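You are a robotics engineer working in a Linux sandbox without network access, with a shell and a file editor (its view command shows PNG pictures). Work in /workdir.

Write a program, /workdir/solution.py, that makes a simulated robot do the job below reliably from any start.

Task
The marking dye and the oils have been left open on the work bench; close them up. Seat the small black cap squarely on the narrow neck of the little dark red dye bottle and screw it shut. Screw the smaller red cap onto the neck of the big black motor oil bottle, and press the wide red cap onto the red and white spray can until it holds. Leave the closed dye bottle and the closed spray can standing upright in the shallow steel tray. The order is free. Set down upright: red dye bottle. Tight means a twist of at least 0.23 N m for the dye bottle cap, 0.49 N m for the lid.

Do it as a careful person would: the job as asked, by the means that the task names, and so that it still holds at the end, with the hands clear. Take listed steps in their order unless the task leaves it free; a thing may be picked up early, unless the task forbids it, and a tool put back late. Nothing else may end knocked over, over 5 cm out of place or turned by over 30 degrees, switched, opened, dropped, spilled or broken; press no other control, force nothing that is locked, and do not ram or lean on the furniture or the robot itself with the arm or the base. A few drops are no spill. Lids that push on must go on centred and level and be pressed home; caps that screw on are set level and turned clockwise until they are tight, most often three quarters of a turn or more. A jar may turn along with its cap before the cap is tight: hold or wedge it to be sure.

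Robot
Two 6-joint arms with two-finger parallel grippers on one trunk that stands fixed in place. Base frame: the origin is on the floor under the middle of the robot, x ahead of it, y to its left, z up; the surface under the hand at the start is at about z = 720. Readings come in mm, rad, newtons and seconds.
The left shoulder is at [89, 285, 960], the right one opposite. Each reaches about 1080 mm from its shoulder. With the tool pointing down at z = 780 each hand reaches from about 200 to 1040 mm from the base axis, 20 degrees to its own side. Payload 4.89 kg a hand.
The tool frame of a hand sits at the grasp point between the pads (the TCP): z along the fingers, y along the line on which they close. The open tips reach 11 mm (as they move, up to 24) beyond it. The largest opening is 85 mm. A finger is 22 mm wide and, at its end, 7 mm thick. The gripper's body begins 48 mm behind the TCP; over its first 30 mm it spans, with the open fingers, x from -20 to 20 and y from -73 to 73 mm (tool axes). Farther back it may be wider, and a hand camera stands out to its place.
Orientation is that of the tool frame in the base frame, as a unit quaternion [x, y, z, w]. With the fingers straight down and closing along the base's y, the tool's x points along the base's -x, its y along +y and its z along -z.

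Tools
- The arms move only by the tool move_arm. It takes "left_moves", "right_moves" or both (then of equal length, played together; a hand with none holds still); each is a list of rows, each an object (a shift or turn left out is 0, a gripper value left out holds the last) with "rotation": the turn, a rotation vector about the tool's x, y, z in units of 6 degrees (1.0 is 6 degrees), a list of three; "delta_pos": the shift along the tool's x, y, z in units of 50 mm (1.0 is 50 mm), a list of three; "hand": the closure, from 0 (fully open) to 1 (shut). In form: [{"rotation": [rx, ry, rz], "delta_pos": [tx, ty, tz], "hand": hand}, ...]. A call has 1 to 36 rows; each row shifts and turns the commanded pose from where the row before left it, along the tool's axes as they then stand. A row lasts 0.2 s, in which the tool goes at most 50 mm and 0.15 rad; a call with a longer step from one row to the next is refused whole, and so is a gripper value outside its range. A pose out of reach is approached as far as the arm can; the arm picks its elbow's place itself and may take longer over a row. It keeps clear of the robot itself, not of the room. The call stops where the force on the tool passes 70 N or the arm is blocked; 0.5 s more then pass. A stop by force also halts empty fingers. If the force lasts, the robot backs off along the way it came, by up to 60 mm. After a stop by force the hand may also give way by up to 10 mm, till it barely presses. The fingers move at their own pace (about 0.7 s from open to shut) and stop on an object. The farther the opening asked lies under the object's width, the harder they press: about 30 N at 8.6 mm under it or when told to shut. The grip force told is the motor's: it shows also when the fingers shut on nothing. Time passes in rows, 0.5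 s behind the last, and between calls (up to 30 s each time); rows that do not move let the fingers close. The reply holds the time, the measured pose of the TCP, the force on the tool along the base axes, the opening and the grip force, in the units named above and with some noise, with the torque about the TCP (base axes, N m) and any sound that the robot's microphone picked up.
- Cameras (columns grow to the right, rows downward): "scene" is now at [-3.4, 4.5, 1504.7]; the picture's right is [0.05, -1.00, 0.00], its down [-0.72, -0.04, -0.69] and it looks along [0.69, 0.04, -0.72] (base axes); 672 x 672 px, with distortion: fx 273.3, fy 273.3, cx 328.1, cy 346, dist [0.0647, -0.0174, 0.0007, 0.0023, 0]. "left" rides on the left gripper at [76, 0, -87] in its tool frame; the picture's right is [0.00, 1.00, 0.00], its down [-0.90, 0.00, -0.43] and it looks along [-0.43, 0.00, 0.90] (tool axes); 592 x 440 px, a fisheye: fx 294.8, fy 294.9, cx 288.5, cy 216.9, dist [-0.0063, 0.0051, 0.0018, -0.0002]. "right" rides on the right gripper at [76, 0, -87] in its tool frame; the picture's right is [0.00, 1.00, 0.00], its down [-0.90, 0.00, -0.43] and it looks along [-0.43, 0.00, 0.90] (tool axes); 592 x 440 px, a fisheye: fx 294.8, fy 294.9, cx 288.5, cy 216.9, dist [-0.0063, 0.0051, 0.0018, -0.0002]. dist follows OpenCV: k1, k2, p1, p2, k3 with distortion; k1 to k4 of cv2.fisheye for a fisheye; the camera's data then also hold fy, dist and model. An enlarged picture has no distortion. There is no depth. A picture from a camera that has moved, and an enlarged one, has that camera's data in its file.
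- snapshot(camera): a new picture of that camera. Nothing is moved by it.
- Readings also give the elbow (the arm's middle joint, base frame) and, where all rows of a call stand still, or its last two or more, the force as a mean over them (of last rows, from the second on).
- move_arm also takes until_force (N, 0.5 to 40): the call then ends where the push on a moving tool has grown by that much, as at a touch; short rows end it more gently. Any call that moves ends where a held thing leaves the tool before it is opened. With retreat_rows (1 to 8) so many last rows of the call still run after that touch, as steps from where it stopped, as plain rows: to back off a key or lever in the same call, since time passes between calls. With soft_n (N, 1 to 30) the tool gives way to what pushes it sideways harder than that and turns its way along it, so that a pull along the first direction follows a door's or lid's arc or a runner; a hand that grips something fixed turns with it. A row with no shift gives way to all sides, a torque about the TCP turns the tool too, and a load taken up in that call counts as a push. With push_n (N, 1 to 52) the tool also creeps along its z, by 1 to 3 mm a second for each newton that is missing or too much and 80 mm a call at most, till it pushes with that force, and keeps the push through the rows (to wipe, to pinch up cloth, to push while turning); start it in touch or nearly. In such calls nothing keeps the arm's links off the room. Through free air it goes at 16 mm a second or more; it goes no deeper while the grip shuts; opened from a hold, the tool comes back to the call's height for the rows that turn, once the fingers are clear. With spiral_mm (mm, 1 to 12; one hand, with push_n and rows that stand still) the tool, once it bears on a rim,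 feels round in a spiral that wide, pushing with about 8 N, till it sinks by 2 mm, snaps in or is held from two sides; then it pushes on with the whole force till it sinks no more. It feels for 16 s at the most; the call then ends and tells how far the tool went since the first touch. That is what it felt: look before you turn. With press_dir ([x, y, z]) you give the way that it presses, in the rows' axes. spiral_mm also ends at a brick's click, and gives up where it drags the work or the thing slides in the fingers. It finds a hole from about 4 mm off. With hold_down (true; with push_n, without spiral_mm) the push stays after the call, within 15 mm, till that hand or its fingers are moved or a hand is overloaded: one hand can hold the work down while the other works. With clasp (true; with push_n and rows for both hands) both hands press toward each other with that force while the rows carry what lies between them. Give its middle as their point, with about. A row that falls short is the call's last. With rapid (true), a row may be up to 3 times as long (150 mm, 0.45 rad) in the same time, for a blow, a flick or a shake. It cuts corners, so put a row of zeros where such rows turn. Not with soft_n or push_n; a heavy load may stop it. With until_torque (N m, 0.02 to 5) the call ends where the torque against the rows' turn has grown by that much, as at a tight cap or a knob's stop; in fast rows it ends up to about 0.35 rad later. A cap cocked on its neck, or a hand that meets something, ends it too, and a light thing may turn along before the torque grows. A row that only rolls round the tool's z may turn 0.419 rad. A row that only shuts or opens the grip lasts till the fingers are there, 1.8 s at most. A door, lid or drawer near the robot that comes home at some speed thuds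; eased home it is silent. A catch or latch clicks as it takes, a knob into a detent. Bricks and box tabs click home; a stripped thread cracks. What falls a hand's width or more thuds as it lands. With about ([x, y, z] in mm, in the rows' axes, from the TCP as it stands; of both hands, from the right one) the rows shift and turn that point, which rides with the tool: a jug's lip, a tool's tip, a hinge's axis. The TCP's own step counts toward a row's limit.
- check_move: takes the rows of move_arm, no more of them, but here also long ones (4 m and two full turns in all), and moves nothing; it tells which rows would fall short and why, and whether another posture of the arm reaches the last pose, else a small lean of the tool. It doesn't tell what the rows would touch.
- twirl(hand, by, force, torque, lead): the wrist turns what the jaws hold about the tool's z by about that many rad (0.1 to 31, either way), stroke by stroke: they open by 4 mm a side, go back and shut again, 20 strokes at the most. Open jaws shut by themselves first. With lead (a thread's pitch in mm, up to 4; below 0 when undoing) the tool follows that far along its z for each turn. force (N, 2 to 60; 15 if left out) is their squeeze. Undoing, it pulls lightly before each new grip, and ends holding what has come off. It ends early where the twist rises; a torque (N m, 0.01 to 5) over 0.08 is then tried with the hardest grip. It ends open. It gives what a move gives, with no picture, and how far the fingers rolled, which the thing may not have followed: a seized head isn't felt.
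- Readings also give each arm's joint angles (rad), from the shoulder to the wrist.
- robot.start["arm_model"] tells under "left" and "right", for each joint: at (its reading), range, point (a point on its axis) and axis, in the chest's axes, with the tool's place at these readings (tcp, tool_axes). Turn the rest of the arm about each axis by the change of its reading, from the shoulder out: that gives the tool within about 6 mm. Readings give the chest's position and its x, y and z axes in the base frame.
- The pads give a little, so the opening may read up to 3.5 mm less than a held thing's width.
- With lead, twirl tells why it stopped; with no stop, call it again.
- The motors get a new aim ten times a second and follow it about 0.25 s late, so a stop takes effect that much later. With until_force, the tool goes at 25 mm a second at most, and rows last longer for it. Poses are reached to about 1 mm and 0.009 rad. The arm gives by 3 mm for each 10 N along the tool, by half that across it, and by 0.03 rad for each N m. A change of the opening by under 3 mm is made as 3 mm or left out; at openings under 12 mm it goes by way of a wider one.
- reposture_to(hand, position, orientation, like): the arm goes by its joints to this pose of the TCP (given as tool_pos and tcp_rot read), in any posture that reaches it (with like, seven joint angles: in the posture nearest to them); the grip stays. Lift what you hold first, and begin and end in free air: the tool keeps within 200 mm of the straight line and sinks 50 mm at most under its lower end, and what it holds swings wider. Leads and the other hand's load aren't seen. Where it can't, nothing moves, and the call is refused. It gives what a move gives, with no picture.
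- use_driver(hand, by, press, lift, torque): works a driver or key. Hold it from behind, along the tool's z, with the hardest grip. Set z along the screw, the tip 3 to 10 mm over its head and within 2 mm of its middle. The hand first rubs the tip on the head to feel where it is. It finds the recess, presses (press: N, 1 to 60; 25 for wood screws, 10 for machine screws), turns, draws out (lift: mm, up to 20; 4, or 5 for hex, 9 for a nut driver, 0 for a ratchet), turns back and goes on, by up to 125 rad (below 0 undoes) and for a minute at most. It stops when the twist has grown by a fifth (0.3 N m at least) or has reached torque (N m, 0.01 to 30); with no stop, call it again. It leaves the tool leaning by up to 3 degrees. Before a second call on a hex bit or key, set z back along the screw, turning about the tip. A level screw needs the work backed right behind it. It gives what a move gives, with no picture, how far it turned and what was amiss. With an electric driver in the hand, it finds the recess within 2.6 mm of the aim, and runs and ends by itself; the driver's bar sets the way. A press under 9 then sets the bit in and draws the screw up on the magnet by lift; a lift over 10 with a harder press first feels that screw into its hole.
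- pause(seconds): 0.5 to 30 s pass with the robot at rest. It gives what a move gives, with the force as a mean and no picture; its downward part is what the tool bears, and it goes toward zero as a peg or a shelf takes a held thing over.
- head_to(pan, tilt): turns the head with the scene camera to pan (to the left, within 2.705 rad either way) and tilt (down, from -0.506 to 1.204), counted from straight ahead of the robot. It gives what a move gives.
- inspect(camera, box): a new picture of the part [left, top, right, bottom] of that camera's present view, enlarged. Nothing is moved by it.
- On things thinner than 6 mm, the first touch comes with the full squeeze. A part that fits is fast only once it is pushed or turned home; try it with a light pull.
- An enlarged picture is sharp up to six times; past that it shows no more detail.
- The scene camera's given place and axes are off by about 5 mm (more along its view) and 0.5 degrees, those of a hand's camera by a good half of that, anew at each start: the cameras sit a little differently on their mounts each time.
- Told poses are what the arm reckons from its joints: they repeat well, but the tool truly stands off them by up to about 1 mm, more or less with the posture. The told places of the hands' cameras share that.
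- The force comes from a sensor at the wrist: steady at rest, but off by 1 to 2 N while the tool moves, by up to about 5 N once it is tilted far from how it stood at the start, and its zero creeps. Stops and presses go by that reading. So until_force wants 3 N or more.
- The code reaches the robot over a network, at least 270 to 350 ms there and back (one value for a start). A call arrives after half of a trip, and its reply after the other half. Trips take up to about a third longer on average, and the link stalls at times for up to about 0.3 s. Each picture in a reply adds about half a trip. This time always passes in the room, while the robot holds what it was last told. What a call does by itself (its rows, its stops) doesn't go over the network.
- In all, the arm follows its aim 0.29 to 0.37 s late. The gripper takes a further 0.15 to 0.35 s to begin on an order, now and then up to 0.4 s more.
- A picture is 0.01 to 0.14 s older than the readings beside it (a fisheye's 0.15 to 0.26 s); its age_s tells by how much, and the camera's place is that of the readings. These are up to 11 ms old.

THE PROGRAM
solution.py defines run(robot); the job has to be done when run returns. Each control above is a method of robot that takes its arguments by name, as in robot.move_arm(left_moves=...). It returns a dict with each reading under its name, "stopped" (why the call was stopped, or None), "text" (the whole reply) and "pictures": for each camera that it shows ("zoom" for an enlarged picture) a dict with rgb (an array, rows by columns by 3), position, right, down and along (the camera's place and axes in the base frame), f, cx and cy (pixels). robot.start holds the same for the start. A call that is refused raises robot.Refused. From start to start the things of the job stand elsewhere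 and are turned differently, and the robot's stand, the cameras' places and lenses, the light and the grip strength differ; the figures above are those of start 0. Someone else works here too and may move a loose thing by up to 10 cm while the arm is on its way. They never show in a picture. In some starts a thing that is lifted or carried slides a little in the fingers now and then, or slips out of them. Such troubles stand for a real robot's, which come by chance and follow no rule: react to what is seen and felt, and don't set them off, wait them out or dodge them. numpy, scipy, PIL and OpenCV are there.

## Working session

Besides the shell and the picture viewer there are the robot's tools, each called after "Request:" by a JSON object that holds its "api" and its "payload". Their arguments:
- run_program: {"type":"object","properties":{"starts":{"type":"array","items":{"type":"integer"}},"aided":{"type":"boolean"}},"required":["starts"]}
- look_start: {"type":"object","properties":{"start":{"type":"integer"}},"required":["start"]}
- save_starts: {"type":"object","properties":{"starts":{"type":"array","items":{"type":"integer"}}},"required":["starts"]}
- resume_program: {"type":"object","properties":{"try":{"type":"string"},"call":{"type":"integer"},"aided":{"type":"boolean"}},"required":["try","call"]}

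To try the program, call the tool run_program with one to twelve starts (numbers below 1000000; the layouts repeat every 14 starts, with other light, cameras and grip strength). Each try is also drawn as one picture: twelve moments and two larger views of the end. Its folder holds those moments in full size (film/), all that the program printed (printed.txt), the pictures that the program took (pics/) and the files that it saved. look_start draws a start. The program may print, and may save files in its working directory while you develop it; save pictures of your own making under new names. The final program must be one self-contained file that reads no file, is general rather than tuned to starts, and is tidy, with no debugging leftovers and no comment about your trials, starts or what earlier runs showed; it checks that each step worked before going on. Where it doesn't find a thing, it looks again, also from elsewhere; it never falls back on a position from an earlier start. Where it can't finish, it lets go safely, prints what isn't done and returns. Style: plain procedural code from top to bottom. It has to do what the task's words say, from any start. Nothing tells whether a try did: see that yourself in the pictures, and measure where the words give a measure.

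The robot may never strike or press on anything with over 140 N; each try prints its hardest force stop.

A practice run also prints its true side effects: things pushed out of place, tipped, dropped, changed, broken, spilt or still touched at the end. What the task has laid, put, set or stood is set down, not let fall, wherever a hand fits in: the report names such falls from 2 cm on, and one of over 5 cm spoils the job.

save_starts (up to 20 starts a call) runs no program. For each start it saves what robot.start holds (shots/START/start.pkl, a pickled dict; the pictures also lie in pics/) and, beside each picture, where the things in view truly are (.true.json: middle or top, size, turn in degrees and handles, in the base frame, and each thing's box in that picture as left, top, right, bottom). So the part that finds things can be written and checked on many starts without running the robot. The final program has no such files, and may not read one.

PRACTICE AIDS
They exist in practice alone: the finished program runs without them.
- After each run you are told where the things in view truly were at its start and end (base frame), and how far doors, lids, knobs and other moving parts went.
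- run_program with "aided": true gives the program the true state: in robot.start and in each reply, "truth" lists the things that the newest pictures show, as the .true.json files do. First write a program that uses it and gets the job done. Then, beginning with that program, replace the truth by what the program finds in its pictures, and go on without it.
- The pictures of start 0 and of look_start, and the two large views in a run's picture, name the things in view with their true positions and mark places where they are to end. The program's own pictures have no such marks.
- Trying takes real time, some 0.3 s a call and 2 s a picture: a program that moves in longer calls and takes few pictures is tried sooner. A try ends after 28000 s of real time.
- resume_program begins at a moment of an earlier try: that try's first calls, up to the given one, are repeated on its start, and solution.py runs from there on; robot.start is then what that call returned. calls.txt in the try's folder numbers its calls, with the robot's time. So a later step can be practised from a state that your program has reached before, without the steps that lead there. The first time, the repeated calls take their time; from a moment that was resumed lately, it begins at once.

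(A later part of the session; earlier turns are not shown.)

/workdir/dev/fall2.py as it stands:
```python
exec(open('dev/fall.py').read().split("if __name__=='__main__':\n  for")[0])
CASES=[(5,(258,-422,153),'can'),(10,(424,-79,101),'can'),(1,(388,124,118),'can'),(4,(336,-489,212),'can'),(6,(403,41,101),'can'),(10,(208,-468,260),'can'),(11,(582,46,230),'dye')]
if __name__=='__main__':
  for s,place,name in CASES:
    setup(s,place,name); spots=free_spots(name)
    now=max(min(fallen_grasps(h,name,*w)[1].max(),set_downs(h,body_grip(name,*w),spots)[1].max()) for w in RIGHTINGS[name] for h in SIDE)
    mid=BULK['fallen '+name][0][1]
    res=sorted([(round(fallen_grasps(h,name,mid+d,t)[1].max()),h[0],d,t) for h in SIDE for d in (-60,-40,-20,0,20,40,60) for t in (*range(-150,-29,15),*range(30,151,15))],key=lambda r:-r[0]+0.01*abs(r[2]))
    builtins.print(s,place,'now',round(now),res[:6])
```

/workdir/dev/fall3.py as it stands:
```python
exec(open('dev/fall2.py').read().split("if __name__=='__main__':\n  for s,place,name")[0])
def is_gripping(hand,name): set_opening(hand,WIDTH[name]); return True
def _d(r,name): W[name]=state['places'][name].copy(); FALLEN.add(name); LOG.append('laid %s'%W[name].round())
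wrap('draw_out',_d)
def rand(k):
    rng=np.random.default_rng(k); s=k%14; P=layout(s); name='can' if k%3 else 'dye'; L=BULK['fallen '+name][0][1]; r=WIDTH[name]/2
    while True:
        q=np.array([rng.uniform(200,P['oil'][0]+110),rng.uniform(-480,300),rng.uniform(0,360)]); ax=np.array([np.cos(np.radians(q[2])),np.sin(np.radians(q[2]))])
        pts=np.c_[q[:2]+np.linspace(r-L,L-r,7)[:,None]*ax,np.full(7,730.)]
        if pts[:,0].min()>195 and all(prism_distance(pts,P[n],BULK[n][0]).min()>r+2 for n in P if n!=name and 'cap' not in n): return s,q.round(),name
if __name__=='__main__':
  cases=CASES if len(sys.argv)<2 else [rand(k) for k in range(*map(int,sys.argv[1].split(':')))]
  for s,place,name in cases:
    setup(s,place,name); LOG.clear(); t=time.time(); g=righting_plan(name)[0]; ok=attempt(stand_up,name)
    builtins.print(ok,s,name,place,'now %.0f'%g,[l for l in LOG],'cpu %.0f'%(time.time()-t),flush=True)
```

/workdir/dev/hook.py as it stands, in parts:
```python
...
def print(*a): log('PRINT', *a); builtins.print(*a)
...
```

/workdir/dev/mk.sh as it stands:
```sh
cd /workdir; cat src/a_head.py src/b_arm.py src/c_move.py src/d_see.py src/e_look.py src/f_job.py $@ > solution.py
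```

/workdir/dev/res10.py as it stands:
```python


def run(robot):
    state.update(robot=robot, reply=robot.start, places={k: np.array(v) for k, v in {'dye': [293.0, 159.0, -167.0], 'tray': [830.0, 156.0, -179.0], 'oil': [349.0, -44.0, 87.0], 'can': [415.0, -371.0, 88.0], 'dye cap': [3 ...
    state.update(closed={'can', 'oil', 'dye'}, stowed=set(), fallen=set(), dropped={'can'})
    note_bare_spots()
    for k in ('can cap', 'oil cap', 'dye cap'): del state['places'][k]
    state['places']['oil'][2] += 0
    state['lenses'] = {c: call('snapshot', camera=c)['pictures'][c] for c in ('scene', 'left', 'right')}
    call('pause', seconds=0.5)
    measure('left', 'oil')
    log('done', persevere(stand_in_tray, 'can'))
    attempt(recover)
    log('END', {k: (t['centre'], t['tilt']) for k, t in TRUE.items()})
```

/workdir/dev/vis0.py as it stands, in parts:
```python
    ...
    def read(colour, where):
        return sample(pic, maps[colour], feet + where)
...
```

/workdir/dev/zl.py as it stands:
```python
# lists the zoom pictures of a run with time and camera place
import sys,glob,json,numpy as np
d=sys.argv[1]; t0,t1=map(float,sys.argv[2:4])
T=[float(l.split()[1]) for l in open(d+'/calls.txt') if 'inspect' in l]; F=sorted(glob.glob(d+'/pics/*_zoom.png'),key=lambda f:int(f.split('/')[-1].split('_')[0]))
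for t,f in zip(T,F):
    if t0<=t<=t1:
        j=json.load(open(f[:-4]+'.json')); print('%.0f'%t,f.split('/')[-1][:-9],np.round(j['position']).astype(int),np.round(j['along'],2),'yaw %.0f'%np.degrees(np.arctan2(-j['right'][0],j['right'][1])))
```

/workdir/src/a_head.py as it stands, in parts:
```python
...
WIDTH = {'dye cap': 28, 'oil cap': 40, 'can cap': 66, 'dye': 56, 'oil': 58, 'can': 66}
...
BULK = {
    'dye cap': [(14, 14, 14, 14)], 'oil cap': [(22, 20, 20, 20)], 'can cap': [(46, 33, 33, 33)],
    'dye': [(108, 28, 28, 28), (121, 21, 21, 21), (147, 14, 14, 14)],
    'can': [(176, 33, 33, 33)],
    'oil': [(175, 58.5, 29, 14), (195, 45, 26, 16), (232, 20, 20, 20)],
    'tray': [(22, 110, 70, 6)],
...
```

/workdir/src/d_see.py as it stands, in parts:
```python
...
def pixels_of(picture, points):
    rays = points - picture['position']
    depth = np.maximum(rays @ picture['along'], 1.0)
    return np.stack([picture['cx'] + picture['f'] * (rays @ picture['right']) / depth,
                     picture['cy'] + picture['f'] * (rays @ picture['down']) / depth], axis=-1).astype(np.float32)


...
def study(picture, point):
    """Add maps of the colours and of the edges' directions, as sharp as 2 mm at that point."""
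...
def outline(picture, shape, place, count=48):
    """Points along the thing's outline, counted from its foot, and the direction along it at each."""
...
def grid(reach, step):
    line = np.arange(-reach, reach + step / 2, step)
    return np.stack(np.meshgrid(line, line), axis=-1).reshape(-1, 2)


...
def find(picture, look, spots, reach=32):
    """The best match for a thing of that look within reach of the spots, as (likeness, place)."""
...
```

Request:
{"api": "resume_program", "payload": {"try": "042_start3001", "call": 378, "aided": true}}

```text
start 3001: the program ran to its end; ended at 1108 s after 196 calls; force stops 0; side effects: none; picture: runs/043_start3001/film.png
truly, at the start (base frame, mm): marking dye bottle middle [352.0, 244.0, 789.0], turned 35.0 degrees; steel parts tray middle [847.0, 251.0, 731.0], turned -81.0 degrees; motor oil bottle middle [428.0, 49.0, 831.0], turned 75.0 degrees; penetrating oil can middle [422.0, -363.0, 801.0], turned -84.0 degrees; bench scale tare button middle [522.0, 185.0, 739.0], slid to -0.0 (shut 0.0, open 2.0); bench scale middle [608.0, 240.0, 729.0], turned -90.0 degrees; steel tee bracket middle [565.0, -280.0, 757.0], turned -86.0 degrees; steel pipe foot middle [690.0, -150.0, 759.0], turned -90.0 degrees; wire brush middle [633.0, 65.0, 740.0], turned 0.0 degrees; steel base plate middle [695.0, -285.0, 736.0], turned -93.0 degrees; dye bottle cap middle [328.0, 150.0, 727.0], turned -90.0 degrees; pliers middle [650.0, -23.0, 728.0], turned 5.0 degrees; steel lug middle [810.0, -180.0, 735.0], turned -75.0 degrees; earth magnet middle [698.0, -426.0, 755.0], turned -115.0 degrees; lid middle [298.0, 50.0, 731.0], turned -90.0 degrees
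truly, at the end (base frame, mm): marking dye bottle middle [351.0, 244.0, 789.0], turned 35.0 degrees; steel parts tray middle [847.0, 251.0, 731.0], turned -81.0 degrees; motor oil bottle middle [427.0, 49.0, 831.0], turned 75.0 degrees; penetrating oil can middle [833.0, 312.0, 805.0], turned -37.0 degrees; dye bottle cap middle [351.0, 244.0, 858.0], turned -90.0 degrees; steel tee bracket middle [565.0, -280.0, 757.0], turned -86.0 degrees
truly, parts that move: bench scale tare button slides from 0 (shut) to 2 (open) mm: -0 at the start, -0 to -0 on the way, -0 at the end; drive wheel turns from 0 (shut) to 360 (open) degrees: 0 at the start, 0 to 0 on the way, 0 at the end; torch trigger slides from 0 (shut) to 5 (open) mm: -0 at the start, -0 to -0 on the way, -0 at the end; bench grinder start button slides from 0 (shut) to 5 (open) mm: -0 at the start, -0 to -0 on the way, -0 at the end
```

```bash
cd /workdir && cut -c1-190 runs/043_start3001/log.txt | grep -v " strip "; sh dev/mk.sh dev/hook.py dev/res10.py
```

```text
 712 locate l oil [427.2  49.1  75. ] err [0.2 0.1] z1046 closed oil 0.86, closed oil 0.85
 769 search {'can': ('fallen can', array([ 251., -417.,  151.]))} {'can': ([258.0, -422.0, 753.0], 90)}
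 798 locate r can [ 250.8 -417.6  151. ] err [-7.2  4.4] z985 closed oil 0.62, closed can 0.03, closed can* 0.10, fallen can* 0.08, closed dye 0.77, closed can 0.00, closed can* 0.06, fallen
 798 survey 
 827 locate r can [ 251.8 -418.1  150. ] err [-6.2  3.9] z986 fallen can 0.53, fallen can 0.68
 842 confirm fallen can 0.67
 850 feel False l [ 267.1 -427.5  760.5 -209.5    0.1] F[-0.2 -1.7  0.9] w85.0 g0 short 0.7
 854 grip can True l [ 267.4 -427.5  760.8 -209.5    0.3] F[ 0.  -0.1 -0.3] w65.5 g37
 859 SLID can [ 7.   0.5 47.9] tilt 90 l [ 266.8 -428.   959.7 -209.5    0.3] F[ 0.1 -0.1 -4.1] w65.5 g37
 860 grip can True l [ 266.8 -428.   959.8 -209.5    0.3] F[ 0.3 -0.2 -3.8] w65.5 g36
 869 grip can True l [ 379.  -235.3  882.8 -210.1   -0.1] F[ 0.4 -0.6 -3.5] w65.5 g37
 877 feel True l [ 379.3 -236.   761.  -210.1   -0.1] F[ 0.6 -0.8 -1.3] w65.5 g36 short 25.3
 881 DRAWN can [ 363.4 -226.6  149.4] [372.0, -228.0, 753.0]
 920 locate r can [ 364.4 -224.1  150. ] err [-7.6  3.9] z985 fallen can 0.67, fallen can 0.70
 926 confirm fallen can 0.67
 934 feel False r [ 341.5 -210.5  759.2  150.    20. ] F[-0.5  1.2  1.1] w85.0 g0 short 0.5
 938 grip can True r [ 341.6 -210.4  759.4  150.    20. ] F[-0.5  1.4  0.8] w65.1 g37
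 945 grip can True r [ 340.5 -211.4  959.6  150.    19.8] F[ 0.4  1.  -2.5] w65.1 g36
 954 SLID can [ 5.  -0.3  2.3] tilt 1 r [365.9 -81.6 954.9 109.9 -69.7] F[ 3.5 -3.1 -0.8] w65.1 g37
 956 grip can True r [365.8 -81.7 954.9 110.1 -69.6] F[ 3.5 -3.1 -0.9] w65.1 g36
 963 feel True r [365.8 -80.7 840.3 109.9 -69.8] F[ 2.9 -2.8 -0.9] w65.1 g36 short 30.9
 967 confirm closed can 0.34
 981 tray [844. 252. 100.] err [-3.  1.] tray* 0.82
1002 locate l can [363.1 -72.2   0. ] err [ 0.1 -0.2] z985 closed can 0.89, closed can 0.89
1018 confirm closed can 0.59
1024 feel False l [361.5 -78.  830.9  70.2 -59.9] F[-1.  -0.4 -0.1] w84.6 g0 short 0.7
1028 grip can True l [361.3 -78.  831.   70.2 -59.9] F[-1.4 -0.3 -0.3] w65.5 g37
1032 grip can True l [361.7 -78.2 845.9  70.2 -59.9] F[-0.2 -0.3 -4.1] w65.5 g36
1036 grip can True l [361.  -78.5 861.3  70.2 -59.9] F[-0.7 -0.8 -3.8] w65.5 g36
1041 grip can True l [361.1 -77.7 875.9  70.2 -59.9] F[-0.9  0.2 -3.6] w65.5 g36
1045 grip can True l [361.7 -78.4 891.4  70.2 -59.7] F[-0.5  0.3 -3.8] w65.5 g36
1050 grip can True l [361.2 -77.7 905.3  70.2 -59.7] F[-1.9 -0.8 -3.6] w65.5 g36
1054 grip can True l [360.5 -78.  921.1  70.1 -60.4] F[-0.8  0.  -3.5] w65.5 g36
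1058 grip can True l [361.6 -77.2 936.3  70.2 -59.9] F[-1.3 -0.1 -3.3] w65.5 g36
1062 grip can True l [360.7 -78.4 950.9  70.2 -59.7] F[-1.1  0.1 -2.7] w65.5 g36
1077 grip can True l [827.7 308.1 955.3  40.5 -59.8] F[-0.6  0.4 -3.9] w65.5 g37
1085 feel True l [828.6 308.9 835.3  40.6 -59.9] F[-0.7  0.1 -3.3] w65.5 g36 short 29.3
1090 confirm closed can 0.72
1099 tray [846. 248. 100.] err [-1. -3.] tray* 0.71
1099 == stand_in_tray can True 
1099 done True
1108 END {'dye': ([351.0, 244.0, 789.0], 0), 'tray': ([847.0, 251.0, 731.0], 0), 'oil': ([427.0, 49.0, 831.0], 0), 'can': ([833.0, 312.0, 805.0], 0), 'dye cap': ([351.0, 244.0, 858.0], 0), '
```

Request:
{"api": "resume_program", "payload": {"try": "042_start23908", "call": 328, "aided": true}}

```text
start 23908: the program ran to its end; ended at 982 s after 173 calls; force stops 0; side effects: wire brush tipped; wire brush was pushed out of place; picture: runs/044_start23908/film.png
truly, at the start (base frame, mm): marking dye bottle middle [293.0, 159.0, 789.0], turned -167.0 degrees; steel parts tray middle [830.0, 156.0, 731.0], turned -179.0 degrees; motor oil bottle middle [349.0, -44.0, 831.0], turned 87.0 degrees; penetrating oil can middle [415.0, -371.0, 801.0], turned 88.0 degrees; steel tee bracket middle [565.0, -380.0, 757.0], turned -86.0 degrees; steel pipe foot middle [690.0, -250.0, 759.0], turned -90.0 degrees; steel base plate middle [695.0, -385.0, 736.0], turned -93.0 degrees; bench scale tare button middle [508.0, 85.0, 739.0], slid to -0.0 (shut 0.0, open 2.0); bench scale middle [594.0, 140.0, 729.0], turned -90.0 degrees; pliers middle [636.0, -123.0, 728.0], turned 5.0 degrees; wire brush middle [619.0, -35.0, 740.0], turned 0.0 degrees; earth magnet middle [698.0, -526.0, 755.0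], turned -115.0 degrees; steel lug middle [810.0, -280.0, 735.0], turned -75.0 degrees; lid middle [294.0, -190.0, 743.0], turned -90.0 degrees
truly, at the end (base frame, mm): marking dye bottle middle [293.0, 158.0, 789.0], turned -167.0 degrees; steel parts tray middle [830.0, 156.0, 731.0], turned -179.0 degrees; motor oil bottle middle [349.0, -44.0, 831.0], turned 87.0 degrees; penetrating oil can middle [888.0, 152.0, 805.0], turned 123.0 degrees; steel tee bracket middle [565.0, -380.0, 757.0], turned -86.0 degrees; lid middle [349.0, -44.0, 938.0], turned -90.0 degrees; worn dressing stone middle [815.0, 475.0, 1059.0], turned -65.0 degrees
truly, parts that move: bench scale tare button slides from 0 (shut) to 2 (open) mm: -0 at the start, -0 to -0 on the way, -0 at the end; drive wheel turns from 0 (shut) to 360 (open) degrees: 0 at the start, 0 to 0 on the way, 0 at the end
```

```bash
cd /workdir && sh dev/mk.sh && cp solution.py dev/old/clean_045.py && mkdir -p dev/old/src_045 && cp src/* dev/old/src_045/; (OMP_NUM_THREADS=1 timeout 520 python dev/mock.py 0:14:1 | cut -c1-60 > /tmp/mock.txt &) ; OMP_NUM_THREADS=1 timeout 520 python dev/fall3.py 0:18 | cut -c1-200; cat /tmp/mock.txt; awk 'length>120' solution.py | wc -l; python -m pyflakes solution.py 2>&1 | head; wc -l solution.py
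```

```text
True 0 dye [ 521. -270.   15.] now 19 ['g19', 'l75/82', '[z938 gap14 n2]', 'g25'] cpu 59
True 1 can [ 438. -237.  152.] now 25 ['g25', 'r-70/114', '[z957 gap73 n2]', 'g25'] cpu 43
True 2 can [ 272. -247.  293.] now 25 ['g25', 'l-70/114', '[z957 gap36 n2]', 'g25'] cpu 44
True 3 dye [ 358. -407.  156.] now 19 ['g19', 'l75/82', '[z1030 gap41 n4]', 'g25'] cpu 29
True 4 can [ 430. -344.  314.] now 25 ['g25', 'r-70/114', '[z957 gap22 n2]', 'g25'] cpu 42
True 5 can [472. 150. 186.] now -19 ['g25', 'l0/40', '[z920 gap19 n2]', 'g25', 'laid [ 363. -226.  190.]', 'g25', 'l-70/114', '[z957 gap38 n2]', 'g25'] cpu 39
True 6 dye [ 324. -212.  133.] now 8 ['g8', 'r-60/90', '[z942 gap46 n2]', 'g25'] cpu 45
True 7 can [428. 220. 279.] now 25 ['g25', 'l-70/114', '[z957 gap58 n2]', 'g25'] cpu 45
True 8 can [297. 290. 115.] now 20 ['g20', 'r90/100', '[z950 gap16 n2]', 'g20'] cpu 31
True 9 dye [ 480. -256.  217.] now 25 ['g25', 'r75/82', '[z938 gap23 n2]', 'g25'] cpu 44
True 10 can [ 448. -318.  298.] now 25 ['g25', 'r-70/114', '[z957 gap48 n2]', 'g25'] cpu 28
True 11 can [246. -91. 217.] now 20 ['g20', 'r90/100', '[z950 gap35 n2]', 'g20'] cpu 37
0  ok ['g25', 'r0', 'g25', 'r-0', 'g25', 'l0', 'g25', 'l-60/
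1  ok ['g25', 'r0', 'g24', 'l7', 'g25', 'l-0', 'g25', 'l-60/
2  ok ['g25', 'r0', 'g25', 'r-0', 'g25', 'l0', 'g14', 'l-60/
3  ok ['g22', 'r0', 'g22', 'r14', 'g8', 'l0', 'g21', 'l-60/1
4  ok ['g25', 'r-7', 'g25', 'l-0', 'g25', 'l-0', 'g25', 'r-6
5  ok ['g25', 'r-0', 'g25', 'l-0', 'g23', 'l-0', 'g25', 'l-6
6  ok ['g25', 'r0', 'g16', 'l-7', 'g22', 'l0', 'g25', 'l-60/
7  ok ['g25', 'r-14', 'g25', 'r0', 'g25', 'l-0', 'g25', 'l-6
8  ok ['g25', 'r0', 'g25', 'r0', 'g7', 'l0', 'g25', 'l-60/11
9  ok ['g25', 'r0', 'g25', 'r0', 'g25', 'l-0', 'g25', 'l-60/
10  ok ['g25', 'r-0', 'g7', 'r-14', 'g6', 'l7', 'g14', 'l-60
11  ok ['g25', 'r-7', 'g25', 'r-7', 'g25', 'l-0', 'g25', 'l-
12  ok ['g25', 'r0', 'g23', 'l-0', 'g24', 'l-14', 'g25', 'l-
13  ok ['g25', 'r0', 'g25', 'l0', 'g4', 'l-7', 'g25', 'l-60/
0
python3.13: No module named pyflakes
1383 solution.py
```

Request:
{"api": "run_program", "payload": {"starts": [700,701,702,703,704,705,706,707,708,709,710,713]}}

```text
start 700: the program ran to its end; ended at 1162 s after 618 calls; force stops 0; side effects: none; picture: runs/045_start700/film.png
truly, at the start (base frame, mm): marking dye bottle middle [514.0, 305.0, 789.0], turned 32.0 degrees; steel parts tray middle [956.0, 210.0, 731.0], turned -88.0 degrees; motor oil bottle middle [594.0, -20.0, 831.0], turned -174.0 degrees; penetrating oil can middle [402.0, -253.0, 801.0], turned 98.0 degrees; steel tee bracket middle [715.0, -280.0, 757.0], turned -86.0 degrees; lid middle [451.0, -90.0, 743.0], turned -90.0 degrees; steel pipe foot middle [840.0, -150.0, 759.0], turned -90.0 degrees; pliers middle [793.0, -23.0, 728.0], turned 5.0 degrees; dye bottle cap middle [471.0, 150.0, 727.0], turned -90.0 degrees; bench scale tare button middle [665.0, 185.0, 739.0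], slid to -0.0 (shut 0.0, open 2.0); lid middle [441.0, 50.0, 731.0], turned -90.0 degrees; steel base plate middle [845.0, -285.0, 736.0], turned -93.0 degrees
truly, at the end (base frame, mm): marking dye bottle middle [957.0, 154.0, 793.0], turned 33.0 degrees; steel parts tray middle [956.0, 210.0, 731.0], turned -88.0 degrees; motor oil bottle middle [593.0, -20.0, 831.0], turned -175.0 degrees; penetrating oil can middle [954.0, 271.0, 805.0], turned -173.0 degrees; lid middle [593.0, -20.0, 936.0], turned 5.0 degrees
truly, parts that move: bench scale tare button slides from 0 (shut) to 2 (open) mm: -0 at the start, -0 to -0 on the way, -0 at the end

start 701: the program ran to its end; ended at 1006 s after 538 calls; force stops 0; side effects: none; picture: runs/045_start701/film.png
truly, at the start (base frame, mm): marking dye bottle middle [332.0, 238.0, 789.0], turned 5.0 degrees; steel parts tray middle [715.0, 205.0, 731.0], turned -88.0 degrees; motor oil bottle middle [341.0, 72.0, 831.0], turned 103.0 degrees; penetrating oil can middle [358.0, -118.0, 801.0], turned -31.0 degrees; bench scale middle [510.0, 235.0, 729.0], turned -90.0 degrees; bench scale tare button middle [424.0, 180.0, 739.0], slid to -0.0 (shut 0.0, open 2.0); worn dressing stone middle [765.0, 525.0, 1059.0], turned -65.0 degrees; steel pipe foot middle [640.0, -200.0, 759.0], turned -90.0 degrees; pliers middle [552.0, -28.0, 728.0], turned 5.0 degrees; wire brush middle [535.0, 60.0, 740.0], turned 0.0 degrees; steel tee bracket middle [515.0, -330.0, 757.0], turned -86.0 degrees; worn dressing stone middle [780.0, 600.0, 1055.0], turned -100.0 degrees; long tee wrench middle [753.0, 454.0, 790.0], turned -104.0 degrees
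truly, at the end (base frame, mm): marking dye bottle middle [713.0, 261.0, 793.0], turned 85.0 degrees; steel parts tray middle [715.0, 205.0, 731.0], turned -88.0 degrees; motor oil bottle middle [341.0, 73.0, 831.0], turned 103.0 degrees; penetrating oil can middle [718.0, 147.0, 805.0], turned -22.0 degrees; worn dressing stone middle [765.0, 525.0, 1059.0], turned -65.0 degrees; steel tee bracket middle [515.0, -330.0, 757.0], turned -86.0 degrees; worn dressing stone middle [780.0, 600.0, 1055.0], turned -100.0 degrees; earth magnet middle [648.0, -476.0, 755.0], turned -115.0 degrees; steel base plate middle [645.0, -335.0, 736.0], turned -93.0 degrees
truly, parts that move: bench scale tare button slides from 0 (shut) to 2 (open) mm: -0 at the start, -0 to -0 on the way, -0 at the end

start 702: the program ran to its end; ended at 951 s after 507 calls; force stops 0; side effects: none; picture: runs/045_start702/film.png
truly, at the start (base frame, mm): marking dye bottle middle [335.0, 273.0, 789.0], turned 95.0 degrees; steel parts tray middle [799.0, 208.0, 731.0], turned 95.0 degrees; motor oil bottle middle [365.0, -15.0, 831.0], turned -115.0 degrees; penetrating oil can middle [326.0, -181.0, 801.0], turned 97.0 degrees; worn dressing stone middle [765.0, 575.0, 1059.0], turned -65.0 degrees; steel tee bracket middle [515.0, -280.0, 757.0], turned -86.0 degrees; steel pipe foot middle [640.0, -150.0, 759.0], turned -90.0 degrees; bench scale middle [547.0, 240.0, 729.0], turned -90.0 degrees; bench scale tare button middle [461.0, 185.0, 739.0], slid to -0.0 (shut 0.0, open 2.0); steel base plate middle [645.0, -285.0, 736.0], turned -93.0 degrees; pliers middle [589.0, -23.0, 728.0], turned 5.0 degrees; worn dressing stone middle [780.0, 650.0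, 1055.0], turned -100.0 degrees; long tee wrench middle [753.0, 504.0, 790.0], turned -104.0 degrees; steel lug middle [760.0, -180.0, 735.0], turned -75.0 degrees; wire brush middle [572.0, 65.0, 740.0], turned 0.0 degrees
truly, at the end (base frame, mm): marking dye bottle middle [800.0, 266.0, 793.0], turned 45.0 degrees; steel parts tray middle [799.0, 208.0, 731.0], turned 95.0 degrees; motor oil bottle middle [364.0, -15.0, 831.0], turned -115.0 degrees; penetrating oil can middle [807.0, 151.0, 805.0], turned -136.0 degrees; worn dressing stone middle [765.0, 575.0, 1059.0], turned -65.0 degrees; steel tee bracket middle [515.0, -280.0, 757.0], turned -86.0 degrees; lid middle [364.0, -15.0, 936.0], turned 4.0 degrees; earth magnet middle [648.0, -426.0, 755.0], turned -115.0 degrees; drive wheel middle [650.0, -665.0, 850.0], turned to 0.0 degrees (shut 0.0, open 360.0)
truly, parts that move: bench scale tare button slides from 0 (shut) to 2 (open) mm: -0 at the start, -0 to -0 on the way, -0 at the end; drive wheel turns from 0 (shut) to 360 (open) degrees: 0 at the start, 0 to 0 on the way, 0 at the end

start 703: the program ran to its end; ended at 1009 s after 511 calls; force stops 0; side effects: none; picture: runs/045_start703/film.png
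truly, at the start (base frame, mm): marking dye bottle middle [293.0, 103.0, 789.0], turned 18.0 degrees; steel parts tray middle [797.0, 202.0, 731.0], turned 112.0 degrees; motor oil bottle middle [362.0, -115.0, 831.0], turned -65.0 degrees; penetrating oil can middle [259.0, -250.0, 801.0], turned -62.0 degrees; steel tee bracket middle [565.0, -330.0, 757.0], turned -86.0 degrees; bench scale middle [505.0, 190.0, 729.0], turned -90.0 degrees; bench scale tare button middle [419.0, 135.0, 739.0], slid to -0.0 (shut 0.0, open 2.0); wire brush middle [530.0, 15.0, 740.0], turned 0.0 degrees; steel base plate middle [695.0, -335.0, 736.0], turned -93.0 degrees; steel pipe foot middle [690.0, -200.0, 759.0], turned -90.0 degrees; earth magnet middle [698.0, -476.0, 755.0], turned -115.0 degrees; pliers middle [547.0, -73.0, 728.0], turned 5.0 degrees
truly, at the end (base frame, mm): marking dye bottle middle [774.0, 257.0, 793.0], turned -22.0 degrees; steel parts tray middle [797.0, 202.0, 731.0], turned 112.0 degrees; motor oil bottle middle [361.0, -115.0, 831.0], turned -65.0 degrees; penetrating oil can middle [817.0, 150.0, 805.0], turned 89.0 degrees; lid middle [361.0, -115.0, 936.0], turned 8.0 degrees; steel tee bracket middle [565.0, -330.0, 757.0], turned -86.0 degrees; worn dressing stone middle [815.0, 525.0, 1059.0], turned -65.0 degrees
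truly, parts that move: bench scale tare button slides from 0 (shut) to 2 (open) mm: -0 at the start, -0 to -0 on the way, -0 at the end

start 704: the program ran to its end; ended at 1057 s after 552 calls; force stops 0; side effects: none; picture: runs/045_start704/film.png
truly, at the start (base frame, mm): marking dye bottle middle [380.0, 252.0, 789.0], turned 131.0 degrees; steel parts tray middle [863.0, 234.0, 731.0], turned 1.0 degrees; motor oil bottle middle [377.0, -145.0, 831.0], turned 96.0 degrees; penetrating oil can middle [410.0, -267.0, 801.0], turned 86.0 degrees; bench scale tare button middle [488.0, 135.0, 739.0], slid to -0.0 (shut 0.0, open 2.0); bench scale middle [574.0, 190.0, 729.0], turned -90.0 degrees; wire brush middle [599.0, 15.0, 740.0], turned 0.0 degrees; steel tee bracket middle [615.0, -330.0, 757.0], turned -86.0 degrees; dye bottle cap middle [294.0, 100.0, 727.0], turned -90.0 degrees
truly, at the end (base frame, mm): marking dye bottle middle [806.0, 237.0, 793.0], turned 130.0 degrees; steel parts tray middle [863.0, 234.0, 731.0], turned 1.0 degrees; motor oil bottle middle [376.0, -145.0, 831.0], turned 96.0 degrees; penetrating oil can middle [924.0, 236.0, 805.0], turned 29.0 degrees; lid middle [376.0, -145.0, 936.0], turned 10.0 degrees; steel tee bracket middle [615.0, -330.0, 757.0], turned -86.0 degrees
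truly, parts that move: bench scale tare button slides from 0 (shut) to 2 (open) mm: -0 at the start, -0 to -0 on the way, -0 at the end; feed slide switch turns from 0 (shut) to 90 (open) degrees: 0 at the start, 0 to 0 on the way, 0 at the end

start 705: the program ran to its end; ended at 1166 s after 626 calls; force stops 0; side effects: none; picture: runs/045_start705/film.png
truly, at the start (base frame, mm): marking dye bottle middle [352.0, 244.0, 789.0], turned 35.0 degrees; steel parts tray middle [847.0, 251.0, 731.0], turned -81.0 degrees; motor oil bottle middle [428.0, 49.0, 831.0], turned 75.0 degrees; penetrating oil can middle [422.0, -363.0, 801.0], turned -84.0 degrees; bench scale tare button middle [522.0, 185.0, 739.0], slid to -0.0 (shut 0.0, open 2.0); steel tee bracket middle [565.0, -280.0, 757.0], turned -86.0 degrees; bench scale middle [608.0, 240.0, 729.0], turned -90.0 degrees; steel base plate middle [695.0, -285.0, 736.0], turned -93.0 degrees; earth magnet middle [698.0, -426.0, 755.0], turned -115.0 degrees; steel pipe foot middle [690.0, -150.0, 759.0], turned -90.0 degrees; wire brush middle [633.0, 65.0, 740.0], turned 0.0 degrees; dye bottle cap middle [328.0, 150.0, 727.0], turned -90.0 degrees
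truly, at the end (base frame, mm): marking dye bottle middle [856.0, 190.0, 793.0], turned 42.0 degrees; steel parts tray middle [847.0, 251.0, 731.0], turned -81.0 degrees; motor oil bottle middle [428.0, 48.0, 831.0], turned 75.0 degrees; penetrating oil can middle [840.0, 306.0, 805.0], turned -15.0 degrees; steel tee bracket middle [565.0, -280.0, 757.0], turned -86.0 degrees
truly, parts that move: bench scale tare button slides from 0 (shut) to 2 (open) mm: -0 at the start, -0 to -0 on the way, -0 at the end; drive wheel turns from 0 (shut) to 360 (open) degrees: 0 at the start, 0 to 0 on the way, 0 at the end; torch trigger slides from 0 (shut) to 5 (open) mm: -0 at the start, -0 to -0 on the way, -0 at the end; bench grinder start button slides from 0 (shut) to 5 (open) mm: -0 at the start, -0 to -0 on the way, -0 at the end
put_cap_on: the right hand was stopped: stopped in row 22 (right hand): the held thing left the tool; the commanded pose is now the measured one
stand_in_tray: the can has slid down in the fingers

start 706: the program ran to its end; ended at 938 s after 514 calls; force stops 0; side effects: none; picture: runs/045_start706/film.png
truly, at the start (base frame, mm): marking dye bottle middle [268.0, 288.0, 789.0], turned -84.0 degrees; steel parts tray middle [827.0, 184.0, 731.0], turned -86.0 degrees; motor oil bottle middle [320.0, 57.0, 831.0], turned 64.0 degrees; penetrating oil can middle [380.0, -105.0, 801.0], turned 109.0 degrees; worn dressing stone middle [815.0, 575.0, 1059.0], turned -65.0 degrees; worn dressing stone middle [830.0, 650.0, 1055.0], turned -100.0 degrees; steel pipe foot middle [690.0, -150.0, 759.0], turned -90.0 degrees; pliers middle [572.0, -23.0, 728.0], turned 5.0 degrees; steel tee bracket middle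 [565.0, -280.0, 757.0], turned -86.0 degrees; wire brush middle [555.0, 65.0, 740.0], turned 0.0 degrees; worn dressing stone middle [915.0, 605.0, 1057.0], turned -55.0 degrees; grease tin lid middle [815.0, 662.0, 926.0], turned -90.0 degrees; steel base plate middle [695.0, -285.0, 736.0], turned -93.0 degrees; long tee wrench middle [803.0, 504.0, 790.0], turned -104.0 degrees
truly, at the end (base frame, mm): marking dye bottle middle [817.0, 241.0, 793.0], turned -154.0 degrees; steel parts tray middle [827.0, 184.0, 731.0], turned -86.0 degrees; motor oil bottle middle [318.0, 57.0, 831.0], turned 64.0 degrees; penetrating oil can middle [828.0, 125.0, 805.0], turned 69.0 degrees; steel tee bracket middle [565.0, -280.0, 757.0], turned -86.0 degrees
truly, parts that move: bench scale tare button slides from 0 (shut) to 2 (open) mm: -0 at the start, -0 to -0 on the way, -0 at the end

start 707: the program ran to its end; ended at 1001 s after 538 calls; force stops 0; side effects: none; picture: runs/045_start707/film.png
truly, at the start (base frame, mm): marking dye bottle middle [264.0, 204.0, 789.0], turned -90.0 degrees; steel parts tray middle [878.0, 250.0, 731.0], turned 92.0 degrees; motor oil bottle middle [455.0, -84.0, 831.0], turned 128.0 degrees; penetrating oil can middle [383.0, -218.0, 801.0], turned 12.0 degrees; worn dressing stone middle [865.0, 575.0, 1059.0], turned -65.0 degrees; steel tee bracket middle [615.0, -280.0, 757.0], turned -86.0 degrees; worn dressing stone middle [880.0, 650.0, 1055.0], turned -100.0 degrees; steel pipe foot middle [740.0, -150.0, 759.0], turned -90.0 degrees; worn dressing stone middle [965.0, 605.0, 1057.0], turned -55.0 degrees; steel base plate middle [745.0, -285.0, 736.0], turned -93.0 degrees; bench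 scale middle [648.0, 240.0, 729.0], turned -90.0 degrees; long tee wrench middle [853.0, 504.0, 790.0], turned -104.0 degrees; grease tin lid middle [865.0, 662.0, 926.0], turned -90.0 degrees; bench scale tare button middle [562.0, 185.0, 739.0], slid to -0.0 (shut 0.0, open 2.0); middle tee wrench middle [930.0, 494.0, 805.0], turned -52.0 degrees; earth magnet middle [748.0, -426.0, 755.0], turned -115.0 degrees
truly, at the end (base frame, mm): marking dye bottle middle [882.0, 191.0, 793.0], turned -91.0 degrees; steel parts tray middle [878.0, 250.0, 731.0], turned 92.0 degrees; motor oil bottle middle [454.0, -84.0, 831.0], turned 128.0 degrees; penetrating oil can middle [877.0, 317.0, 805.0], turned 115.0 degrees; lid middle [454.0, -84.0, 936.0], turned 8.0 degrees; steel tee bracket middle [615.0, -280.0, 757.0], turned -86.0 degrees
truly, parts that move: bench scale tare button slides from 0 (shut) to 2 (open) mm: -0 at the start, -0 to -0 on the way, -0 at the end

start 708: the program ran to its end; ended at 1042 s after 553 calls; force stops 0; side effects: none; picture: runs/045_start708/film.png
truly, at the start (base frame, mm): marking dye bottle middle [312.0, 133.0, 789.0], turned 2.0 degrees; steel parts tray middle [831.0, 167.0, 731.0], turned -99.0 degrees; motor oil bottle middle [388.0, -51.0, 831.0], turned 26.0 degrees; penetrating oil can middle [310.0, -222.0, 801.0], turned 74.0 degrees; worn dressing stone middle [815.0, 575.0, 1059.0], turned -65.0 degrees; steel tee bracket middle [565.0, -280.0, 757.0], turned -86.0 degrees; steel base plate middle [695.0, -285.0, 736.0], turned -93.0 degrees; steel pipe foot middle [690.0, -150.0, 759.0], turned -90.0 degrees; earth magnet middle [698.0, -426.0, 755.0], turned -115.0 degrees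; bench scale middle [526.0, 240.0, 729.0], turned -90.0 degrees
truly, at the end (base frame, mm): marking dye bottle middle [837.0, 227.0, 793.0], turned -58.0 degrees; steel parts tray middle [831.0, 167.0, 731.0], turned -99.0 degrees; motor oil bottle middle [387.0, -50.0, 831.0], turned 26.0 degrees; penetrating oil can middle [821.0, 111.0, 805.0], turned -177.0 degrees; lid middle [387.0, -50.0, 936.0], turned 9.0 degrees; steel tee bracket middle [565.0, -280.0, 757.0], turned -86.0 degrees
truly, parts that move: bench scale tare button slides from 0 (shut) to 2 (open) mm: -0 at the start, -0 to -0 on the way, -0 at the end
stand_in_tray: the can has slid down in the fingers

start 709: the program ran to its end; ended at 2505 s after 1415 calls; force stops 0; side effects: none; picture: runs/045_start709/film.png
truly, at the start (base frame, mm): marking dye bottle middle [388.0, 215.0, 789.0], turned -12.0 degrees; steel parts tray middle [844.0, 160.0, 731.0], turned -94.0 degrees; motor oil bottle middle [412.0, -117.0, 831.0], turned 82.0 degrees; penetrating oil can middle [228.0, -239.0, 801.0], turned -36.0 degrees; bench scale tare button middle [503.0, 135.0, 739.0], slid to -0.0 (shut 0.0, open 2.0); bench scale middle [589.0, 190.0, 729.0], turned -90.0 degrees; steel tee bracket middle [565.0, -330.0, 757.0], turned -86.0 degrees
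truly, at the end (base frame, mm): marking dye bottle middle [531.0, 221.0, 807.0], turned -12.0 degrees; steel parts tray middle [844.0, 160.0, 731.0], turned -94.0 degrees; motor oil bottle middle [414.0, -117.0, 831.0], turned 81.0 degrees; penetrating oil can middle [845.0, 94.0, 805.0], turned 2.0 degrees; lid middle [414.0, -117.0, 936.0], turned 7.0 degrees; steel tee bracket middle [565.0, -330.0, 757.0], turned -86.0 degrees; dye bottle cap middle [531.0, 221.0, 874.0], turned 7.0 degrees; worn dressing stone middle [815.0, 525.0, 1059.0], turned -65.0 degrees
truly, parts that move: bench scale tare button slides from 0 (shut) to 2 (open) mm: -0 at the start, -0 to -0 on the way, -0 at the end
stand_in_tray: the can is not in the tray
stand_in_tray: something is in the way under the can
stand_in_tray: something is in the way under the can
stand_in_tray: something is in the way under the can
stand_in_tray: something is in the way under the can
stand_in_tray: something is in the way under the can
stand_in_tray: something is in the way under the can
stand_in_tray: something is in the way under the can
Not done: stand the spray can in the tray
stand_in_tray: something is in the way under the dye
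stand_in_tray: something is in the way under the dye

start 710: the program ran to its end; ended at 958 s after 503 calls; force stops 0; side effects: none; picture: runs/045_start710/film.png
truly, at the start (base frame, mm): marking dye bottle middle [293.0, 159.0, 789.0], turned -167.0 degrees; steel parts tray middle [830.0, 156.0, 731.0], turned -179.0 degrees; motor oil bottle middle [349.0, -44.0, 831.0], turned 87.0 degrees; penetrating oil can middle [415.0, -371.0, 801.0], turned 88.0 degrees; steel tee bracket middle [565.0, -380.0, 757.0], turned -86.0 degrees; bench scale tare button middle [508.0, 85.0, 739.0], slid to -0.0 (shut 0.0, open 2.0); bench scale middle [594.0, 140.0, 729.0], turned -90.0 degrees; steel base plate middle [695.0, -385.0, 736.0], turned -93.0 degrees; steel pipe foot middle [690.0, -250.0, 759.0], turned -90.0 degrees; earth magnet middle [698.0, -526.0, 755.0], turned -115.0 degrees; worn dressing stone middle [815.0, 475.0, 1059.0], turned -65.0 degrees; wire brush middle [619.0, -35.0, 740.0], turned 0.0 degrees; dye bottle cap middle [314.0, 50.0, 727.0], turned -90.0 degrees; pliers middle [636.0, -123.0, 728.0], turned 5.0 degrees
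truly, at the end (base frame, mm): marking dye bottle middle [774.0, 157.0, 793.0], turned -170.0 degrees; steel parts tray middle [830.0, 156.0, 731.0], turned -179.0 degrees; motor oil bottle middle [350.0, -43.0, 831.0], turned 87.0 degrees; penetrating oil can middle [890.0, 157.0, 805.0], turned -162.0 degrees; steel tee bracket middle [565.0, -380.0, 757.0], turned -86.0 degrees; lid middle [350.0, -43.0, 936.0], turned 8.0 degrees; worn dressing stone middle [815.0, 475.0, 1059.0], turned -65.0 degrees
truly, parts that move: bench scale tare button slides from 0 (shut) to 2 (open) mm: -0 at the start, -0 to -0 on the way, -0 at the end; drive wheel turns from 0 (shut) to 360 (open) degrees: 0 at the start, 0 to 0 on the way, 0 at the end

start 713: the program ran to its end; ended at 1155 s after 644 calls; force stops 0; side effects: none; picture: runs/045_start713/film.png
truly, at the start (base frame, mm): marking dye bottle middle [263.0, 187.0, 789.0], turned -9.0 degrees; steel parts tray middle [900.0, 184.0, 731.0], turned -86.0 degrees; motor oil bottle middle [409.0, 84.0, 831.0], turned 102.0 degrees; penetrating oil can middle [466.0, -104.0, 801.0], turned -46.0 degrees; worn dressing stone middle [865.0, 525.0, 1059.0], turned -65.0 degrees; worn dressing stone middle [880.0, 600.0, 1055.0], turned -100.0 degrees; bench scale middle [610.0, 238.0, 729.0], turned -90.0 degrees; long tee wrench middle [853.0, 454.0, 790.0], turned -104.0 degrees; grease tin lid middle [865.0, 612.0, 926.0], turned -90.0 degrees; worn dressing stone middle [965.0, 555.0, 1057.0], turned -55.0 degrees; bench scale tare button middle [524.0, 183.0, 739.0], slid to -0.0 (shut 0.0, open 2.0); middle tee wrench middle [930.0, 444.0, 805.0], turned -52.0 degrees; grease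 tin middle [865.0, 612.0, 867.0], turned -90.0 degrees; short tee wrench middle [998.0, 448.0, 828.0], turned -28.0 degrees
truly, at the end (base frame, mm): marking dye bottle middle [898.0, 250.0, 793.0], turned -81.0 degrees; steel parts tray middle [900.0, 184.0, 731.0], turned -86.0 degrees; motor oil bottle middle [411.0, 84.0, 831.0], turned 102.0 degrees; penetrating oil can middle [908.0, 132.0, 805.0], turned -73.0 degrees; steel tee bracket middle [615.0, -330.0, 757.0], turned -86.0 degrees
truly, parts that move: bench scale tare button slides from 0 (shut) to 2 (open) mm: -0 at the start, -0 to -0 on the way, -0 at the end; feed slide switch turns from 0 (shut) to 90 (open) degrees: 0 at the start, 0 to 0 on the way, 0 at the end
stand_in_tray: the left hand could not get where it was sent
stand_in_tray: the dye has slid down in the fingers
```

```bash
cd /workdir; d=runs/045_start709; python dev/zl.py $d 480 1000 | awk '{print}' | grep -v "\-0.0[5-9]\]" | head -70
```

```text
488 303 [ -11    0 1494] [ 0.58 -0.   -0.81] yaw 180
489 304 [ -11    0 1494] [ 0.58 -0.   -0.81] yaw 180
497 309 [ 812  122 1066] [ 0.14  0.12 -0.98] yaw 40
511 318 [ 226 -240 1072] [ 0.43  0.   -0.9 ] yaw 0
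520 322 [ 228 -238 1071] [-0.43 -0.   -0.9 ] yaw -180
615 374 [ 802  208 1067] [ 0.12 -0.14 -0.98] yaw -50
624 379 [ -11    0 1494] [ 0.58 -0.   -0.81] yaw 180
625 380 [ -11    0 1494] [ 0.58 -0.   -0.81] yaw 180
633 385 [ 344  220 1301] [ 0.01 -0.   -1.  ] yaw -0
642 392 [ 344  -29 1299] [ 0.01  0.   -1.  ] yaw 0
650 400 [ 345 -281 1300] [ 0.01  0.   -1.  ] yaw 0
660 407 [ 810  176 1301] [ 0.01  0.01 -1.  ] yaw 90
668 412 [ 586  114 1068] [-0.    0.18 -0.98] yaw 90
679 420 [ 839  100 1072] [ 0.07  0.43 -0.9 ] yaw 80
686 423 [ 838  102 1072] [-0.07 -0.43 -0.9 ] yaw -100
790 478 [ -11    0 1494] [ 0.58 -0.   -0.81] yaw 180
791 479 [ -11    0 1494] [ 0.58 -0.   -0.81] yaw 180
799 485 [ 345  221 1301] [ 0.  0. -1.] yaw -0
808 492 [ 344  -30 1299] [ 0.01  0.   -1.  ] yaw 0
816 499 [ 344 -280 1299] [ 0.01 -0.   -1.  ] yaw 0
826 506 [ 811  174 1298] [-0.    0.01 -1.  ] yaw 90
834 511 [ 585  113 1067] [ 0.    0.19 -0.98] yaw 90
844 519 [ 840  100 1072] [ 0.07  0.43 -0.9 ] yaw 80
852 522 [ 840  100 1073] [-0.07 -0.42 -0.9 ] yaw -100
955 577 [ -11    0 1494] [ 0.58 -0.   -0.81] yaw 180
956 578 [ -11    0 1494] [ 0.58 -0.   -0.81] yaw 180
963 583 [ 346  220 1301] [ 0.01 -0.   -1.  ] yaw 0
972 590 [ 344  -30 1299] [ 0.01  0.   -1.  ] yaw 0
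981 597 [ 344 -280 1300] [ 0.01  0.   -1.  ] yaw -0
990 605 [ 809  172 1300] [-0.    0.01 -1.  ] yaw 90
998 610 [ 585  114 1066] [ 0.01  0.19 -0.98] yaw 90
```

View /workdir/runs/045_start709/film.png

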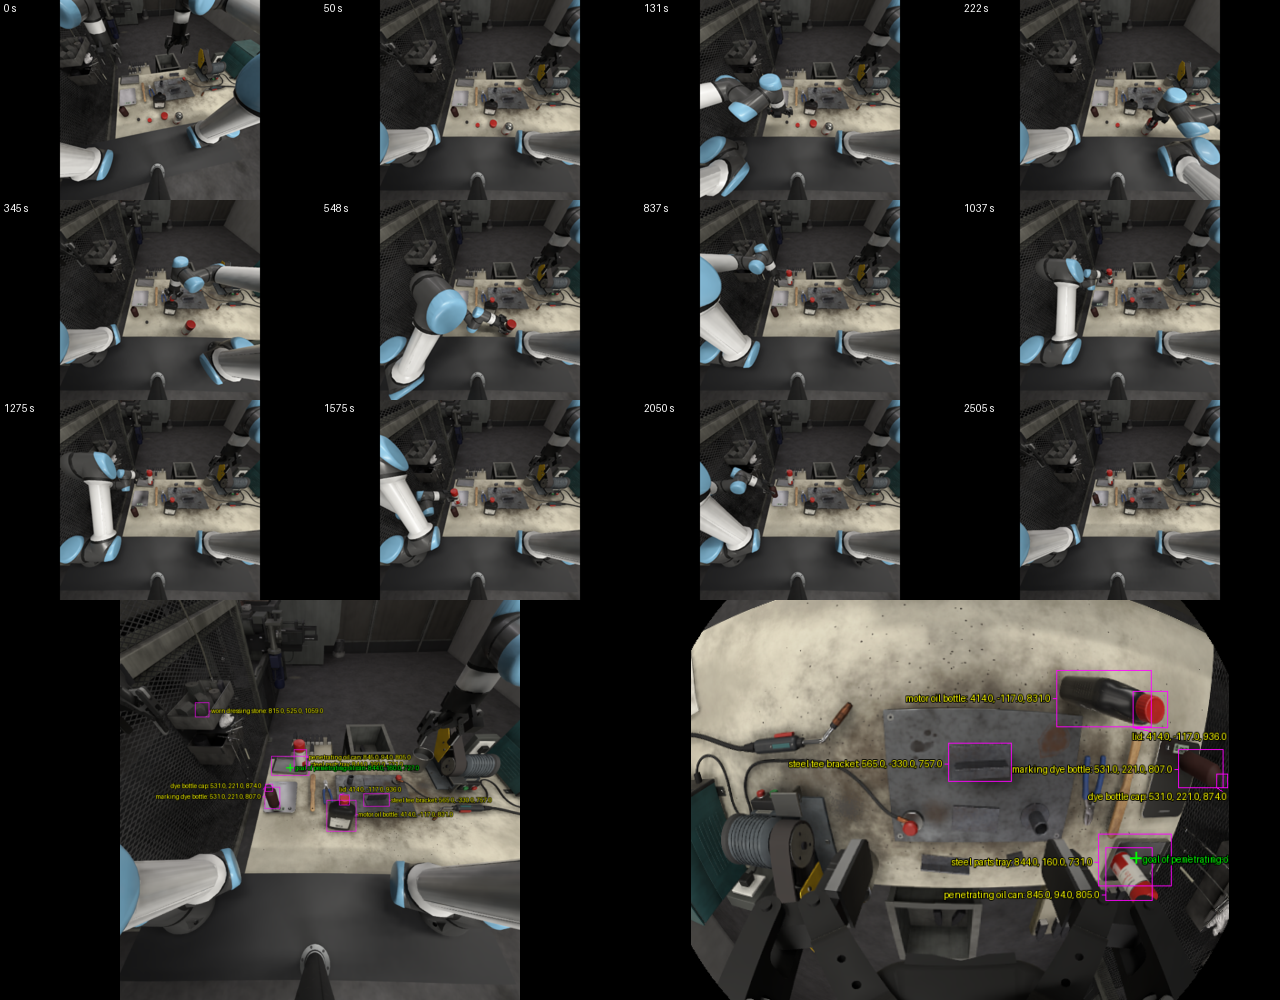

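```bash
cd /workdir && P=runs/045_start709/pics; python dev/mont.py /tmp/m3.png 3 480 0.8 $P/309_zoom.png $P/374_zoom.png $P/380_zoom.png $P/407_zoom.png $P/412_zoom.png $P/304_zoom.png; cat $P/374_zoom.json; cat > dev/t9.py <<'E'
import json,sys,glob,builtins
src=''.join(open(f).read() for f in ('src/a_head.py','src/b_arm.py','src/c_move.py','src/d_see.py','src/e_look.py','src/f_job.py'))
exec(compile(src,'sol','exec'))
np.set_printoptions(precision=2,suppress=True,linewidth=200)
def load(f):
    j=json.load(open(f[:-3]+'json')); p={k:np.array(v,float) if isinstance(v,list) else v for k,v in j.items()}
    p['rgb']=cv2.imread(f)[...,::-1].copy(); return p
def blank(picture,things):
    for name,place in things.items():
        height, radius = BULK[name][-1][0], WIDTH[name] / 2 + 3
        points, _ = outline(picture, [(0, radius), (height, radius)], place)
        hidden = pixels_of(picture, points + [*place[:2],0]).astype(np.int32)
        cv2.fillConvexPoly(picture['edges'], hidden, (0.0, 0.0, 0.4))
        cv2.fillConvexPoly(picture['steel'], hidden, 0.8)
    return picture
def spots(near, far, right, left): return [(x, y) for x in range(near, far, 64) for y in range(right, left, 64)]
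if __name__=='__main__':
    P='runs/045_start709/pics/%03d_zoom.png'; pt=np.array([844,160,742.]); can={'can':np.array([839,101,0.])}
    for n,th,sp in ((309,{},pt[:2]+grid(64,64)),(374,can,pt[:2]+grid(64,64)),(304,{},spots(620,1060,-10,380)),(380,{},spots(620,1060,-10,380)),(380,can,spots(620,1060,-10,380)),(407,{},spots(618,1067,-12,373)),(407,can,spots(618,1067,-12,373)),(412,{},np.array([586,174])+grid(64,64))):
        p=blank(study(load(P%n),pt),th)
        print(n,list(th),find(p,'tray',sp,40),'true',find(p,'tray',[pt[:2]],8),'scale',find(p,'tray',[(589,190)],32))
E
python dev/t9.py
```

```text
{"position": [802.1, 208.3, 1066.8], "right": [0.7654, 0.6435, -0.0017], "down": [0.633, -0.7525, 0.1818], "along": [0.1157, -0.1402, -0.9833], "f": 367.0, "cx": 297.0, "cy": 297.8, "age_s": 0.218}309 [] (np.float64(0.8255586342374976), array([841., 161.,  86.])) true (np.float64(0.8255586342374976), array([841., 161.,  86.])) scale (np.float64(0.15823949410047167), array([597., 206.,  -2.]))
374 ['can'] (np.float64(0.5893069562696981), array([846., 189.,  89.])) true (np.float64(0.7239890029920956), array([845., 162.,  85.])) scale (np.float64(0.23743465729668195), array([599., 178.,   1.]))
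304 [] (np.float64(0.6985699333244417), array([858., 159.,  85.])) true (np.float64(0.6985699333244417), array([858., 159.,  85.])) scale (np.float64(0.388001776656436), array([598., 221.,   0.]))
380 [] (np.float64(0.4581028846555958), array([858., 160.,  86.])) true (np.float64(0.457271413016196), array([858., 160.,  86.])) scale (np.float64(0.3841646395416334), array([594., 202.,   0.]))
380 ['can'] (np.float64(0.5926942730964723), array([857., 159.,  85.])) true (np.float64(0.5906521459159879), array([858., 158.,  85.])) scale (np.float64(0.3841646395416334), array([594., 202.,   0.]))
407 [] (np.float64(0.560871599618289), array([586., 174.,   0.])) true (np.float64(0.43432585200492063), array([842., 157.,  86.])) scale (np.float64(0.5614995444113551), array([586., 174.,   0.]))
407 ['can'] (np.float64(0.6409163923251034), array([842., 156.,  86.])) true (np.float64(0.6406792940397004), array([842., 156.,  86.])) scale (np.float64(0.5614995444113551), array([586., 174.,   0.]))
412 [] (np.float64(0.49094170574469215), array([590., 220.,  -1.])) true (np.float64(0.18424295112086253), array([831., 163.,  92.])) scale (np.float64(0.49074151144311295), array([590., 220.,  -1.]))
```

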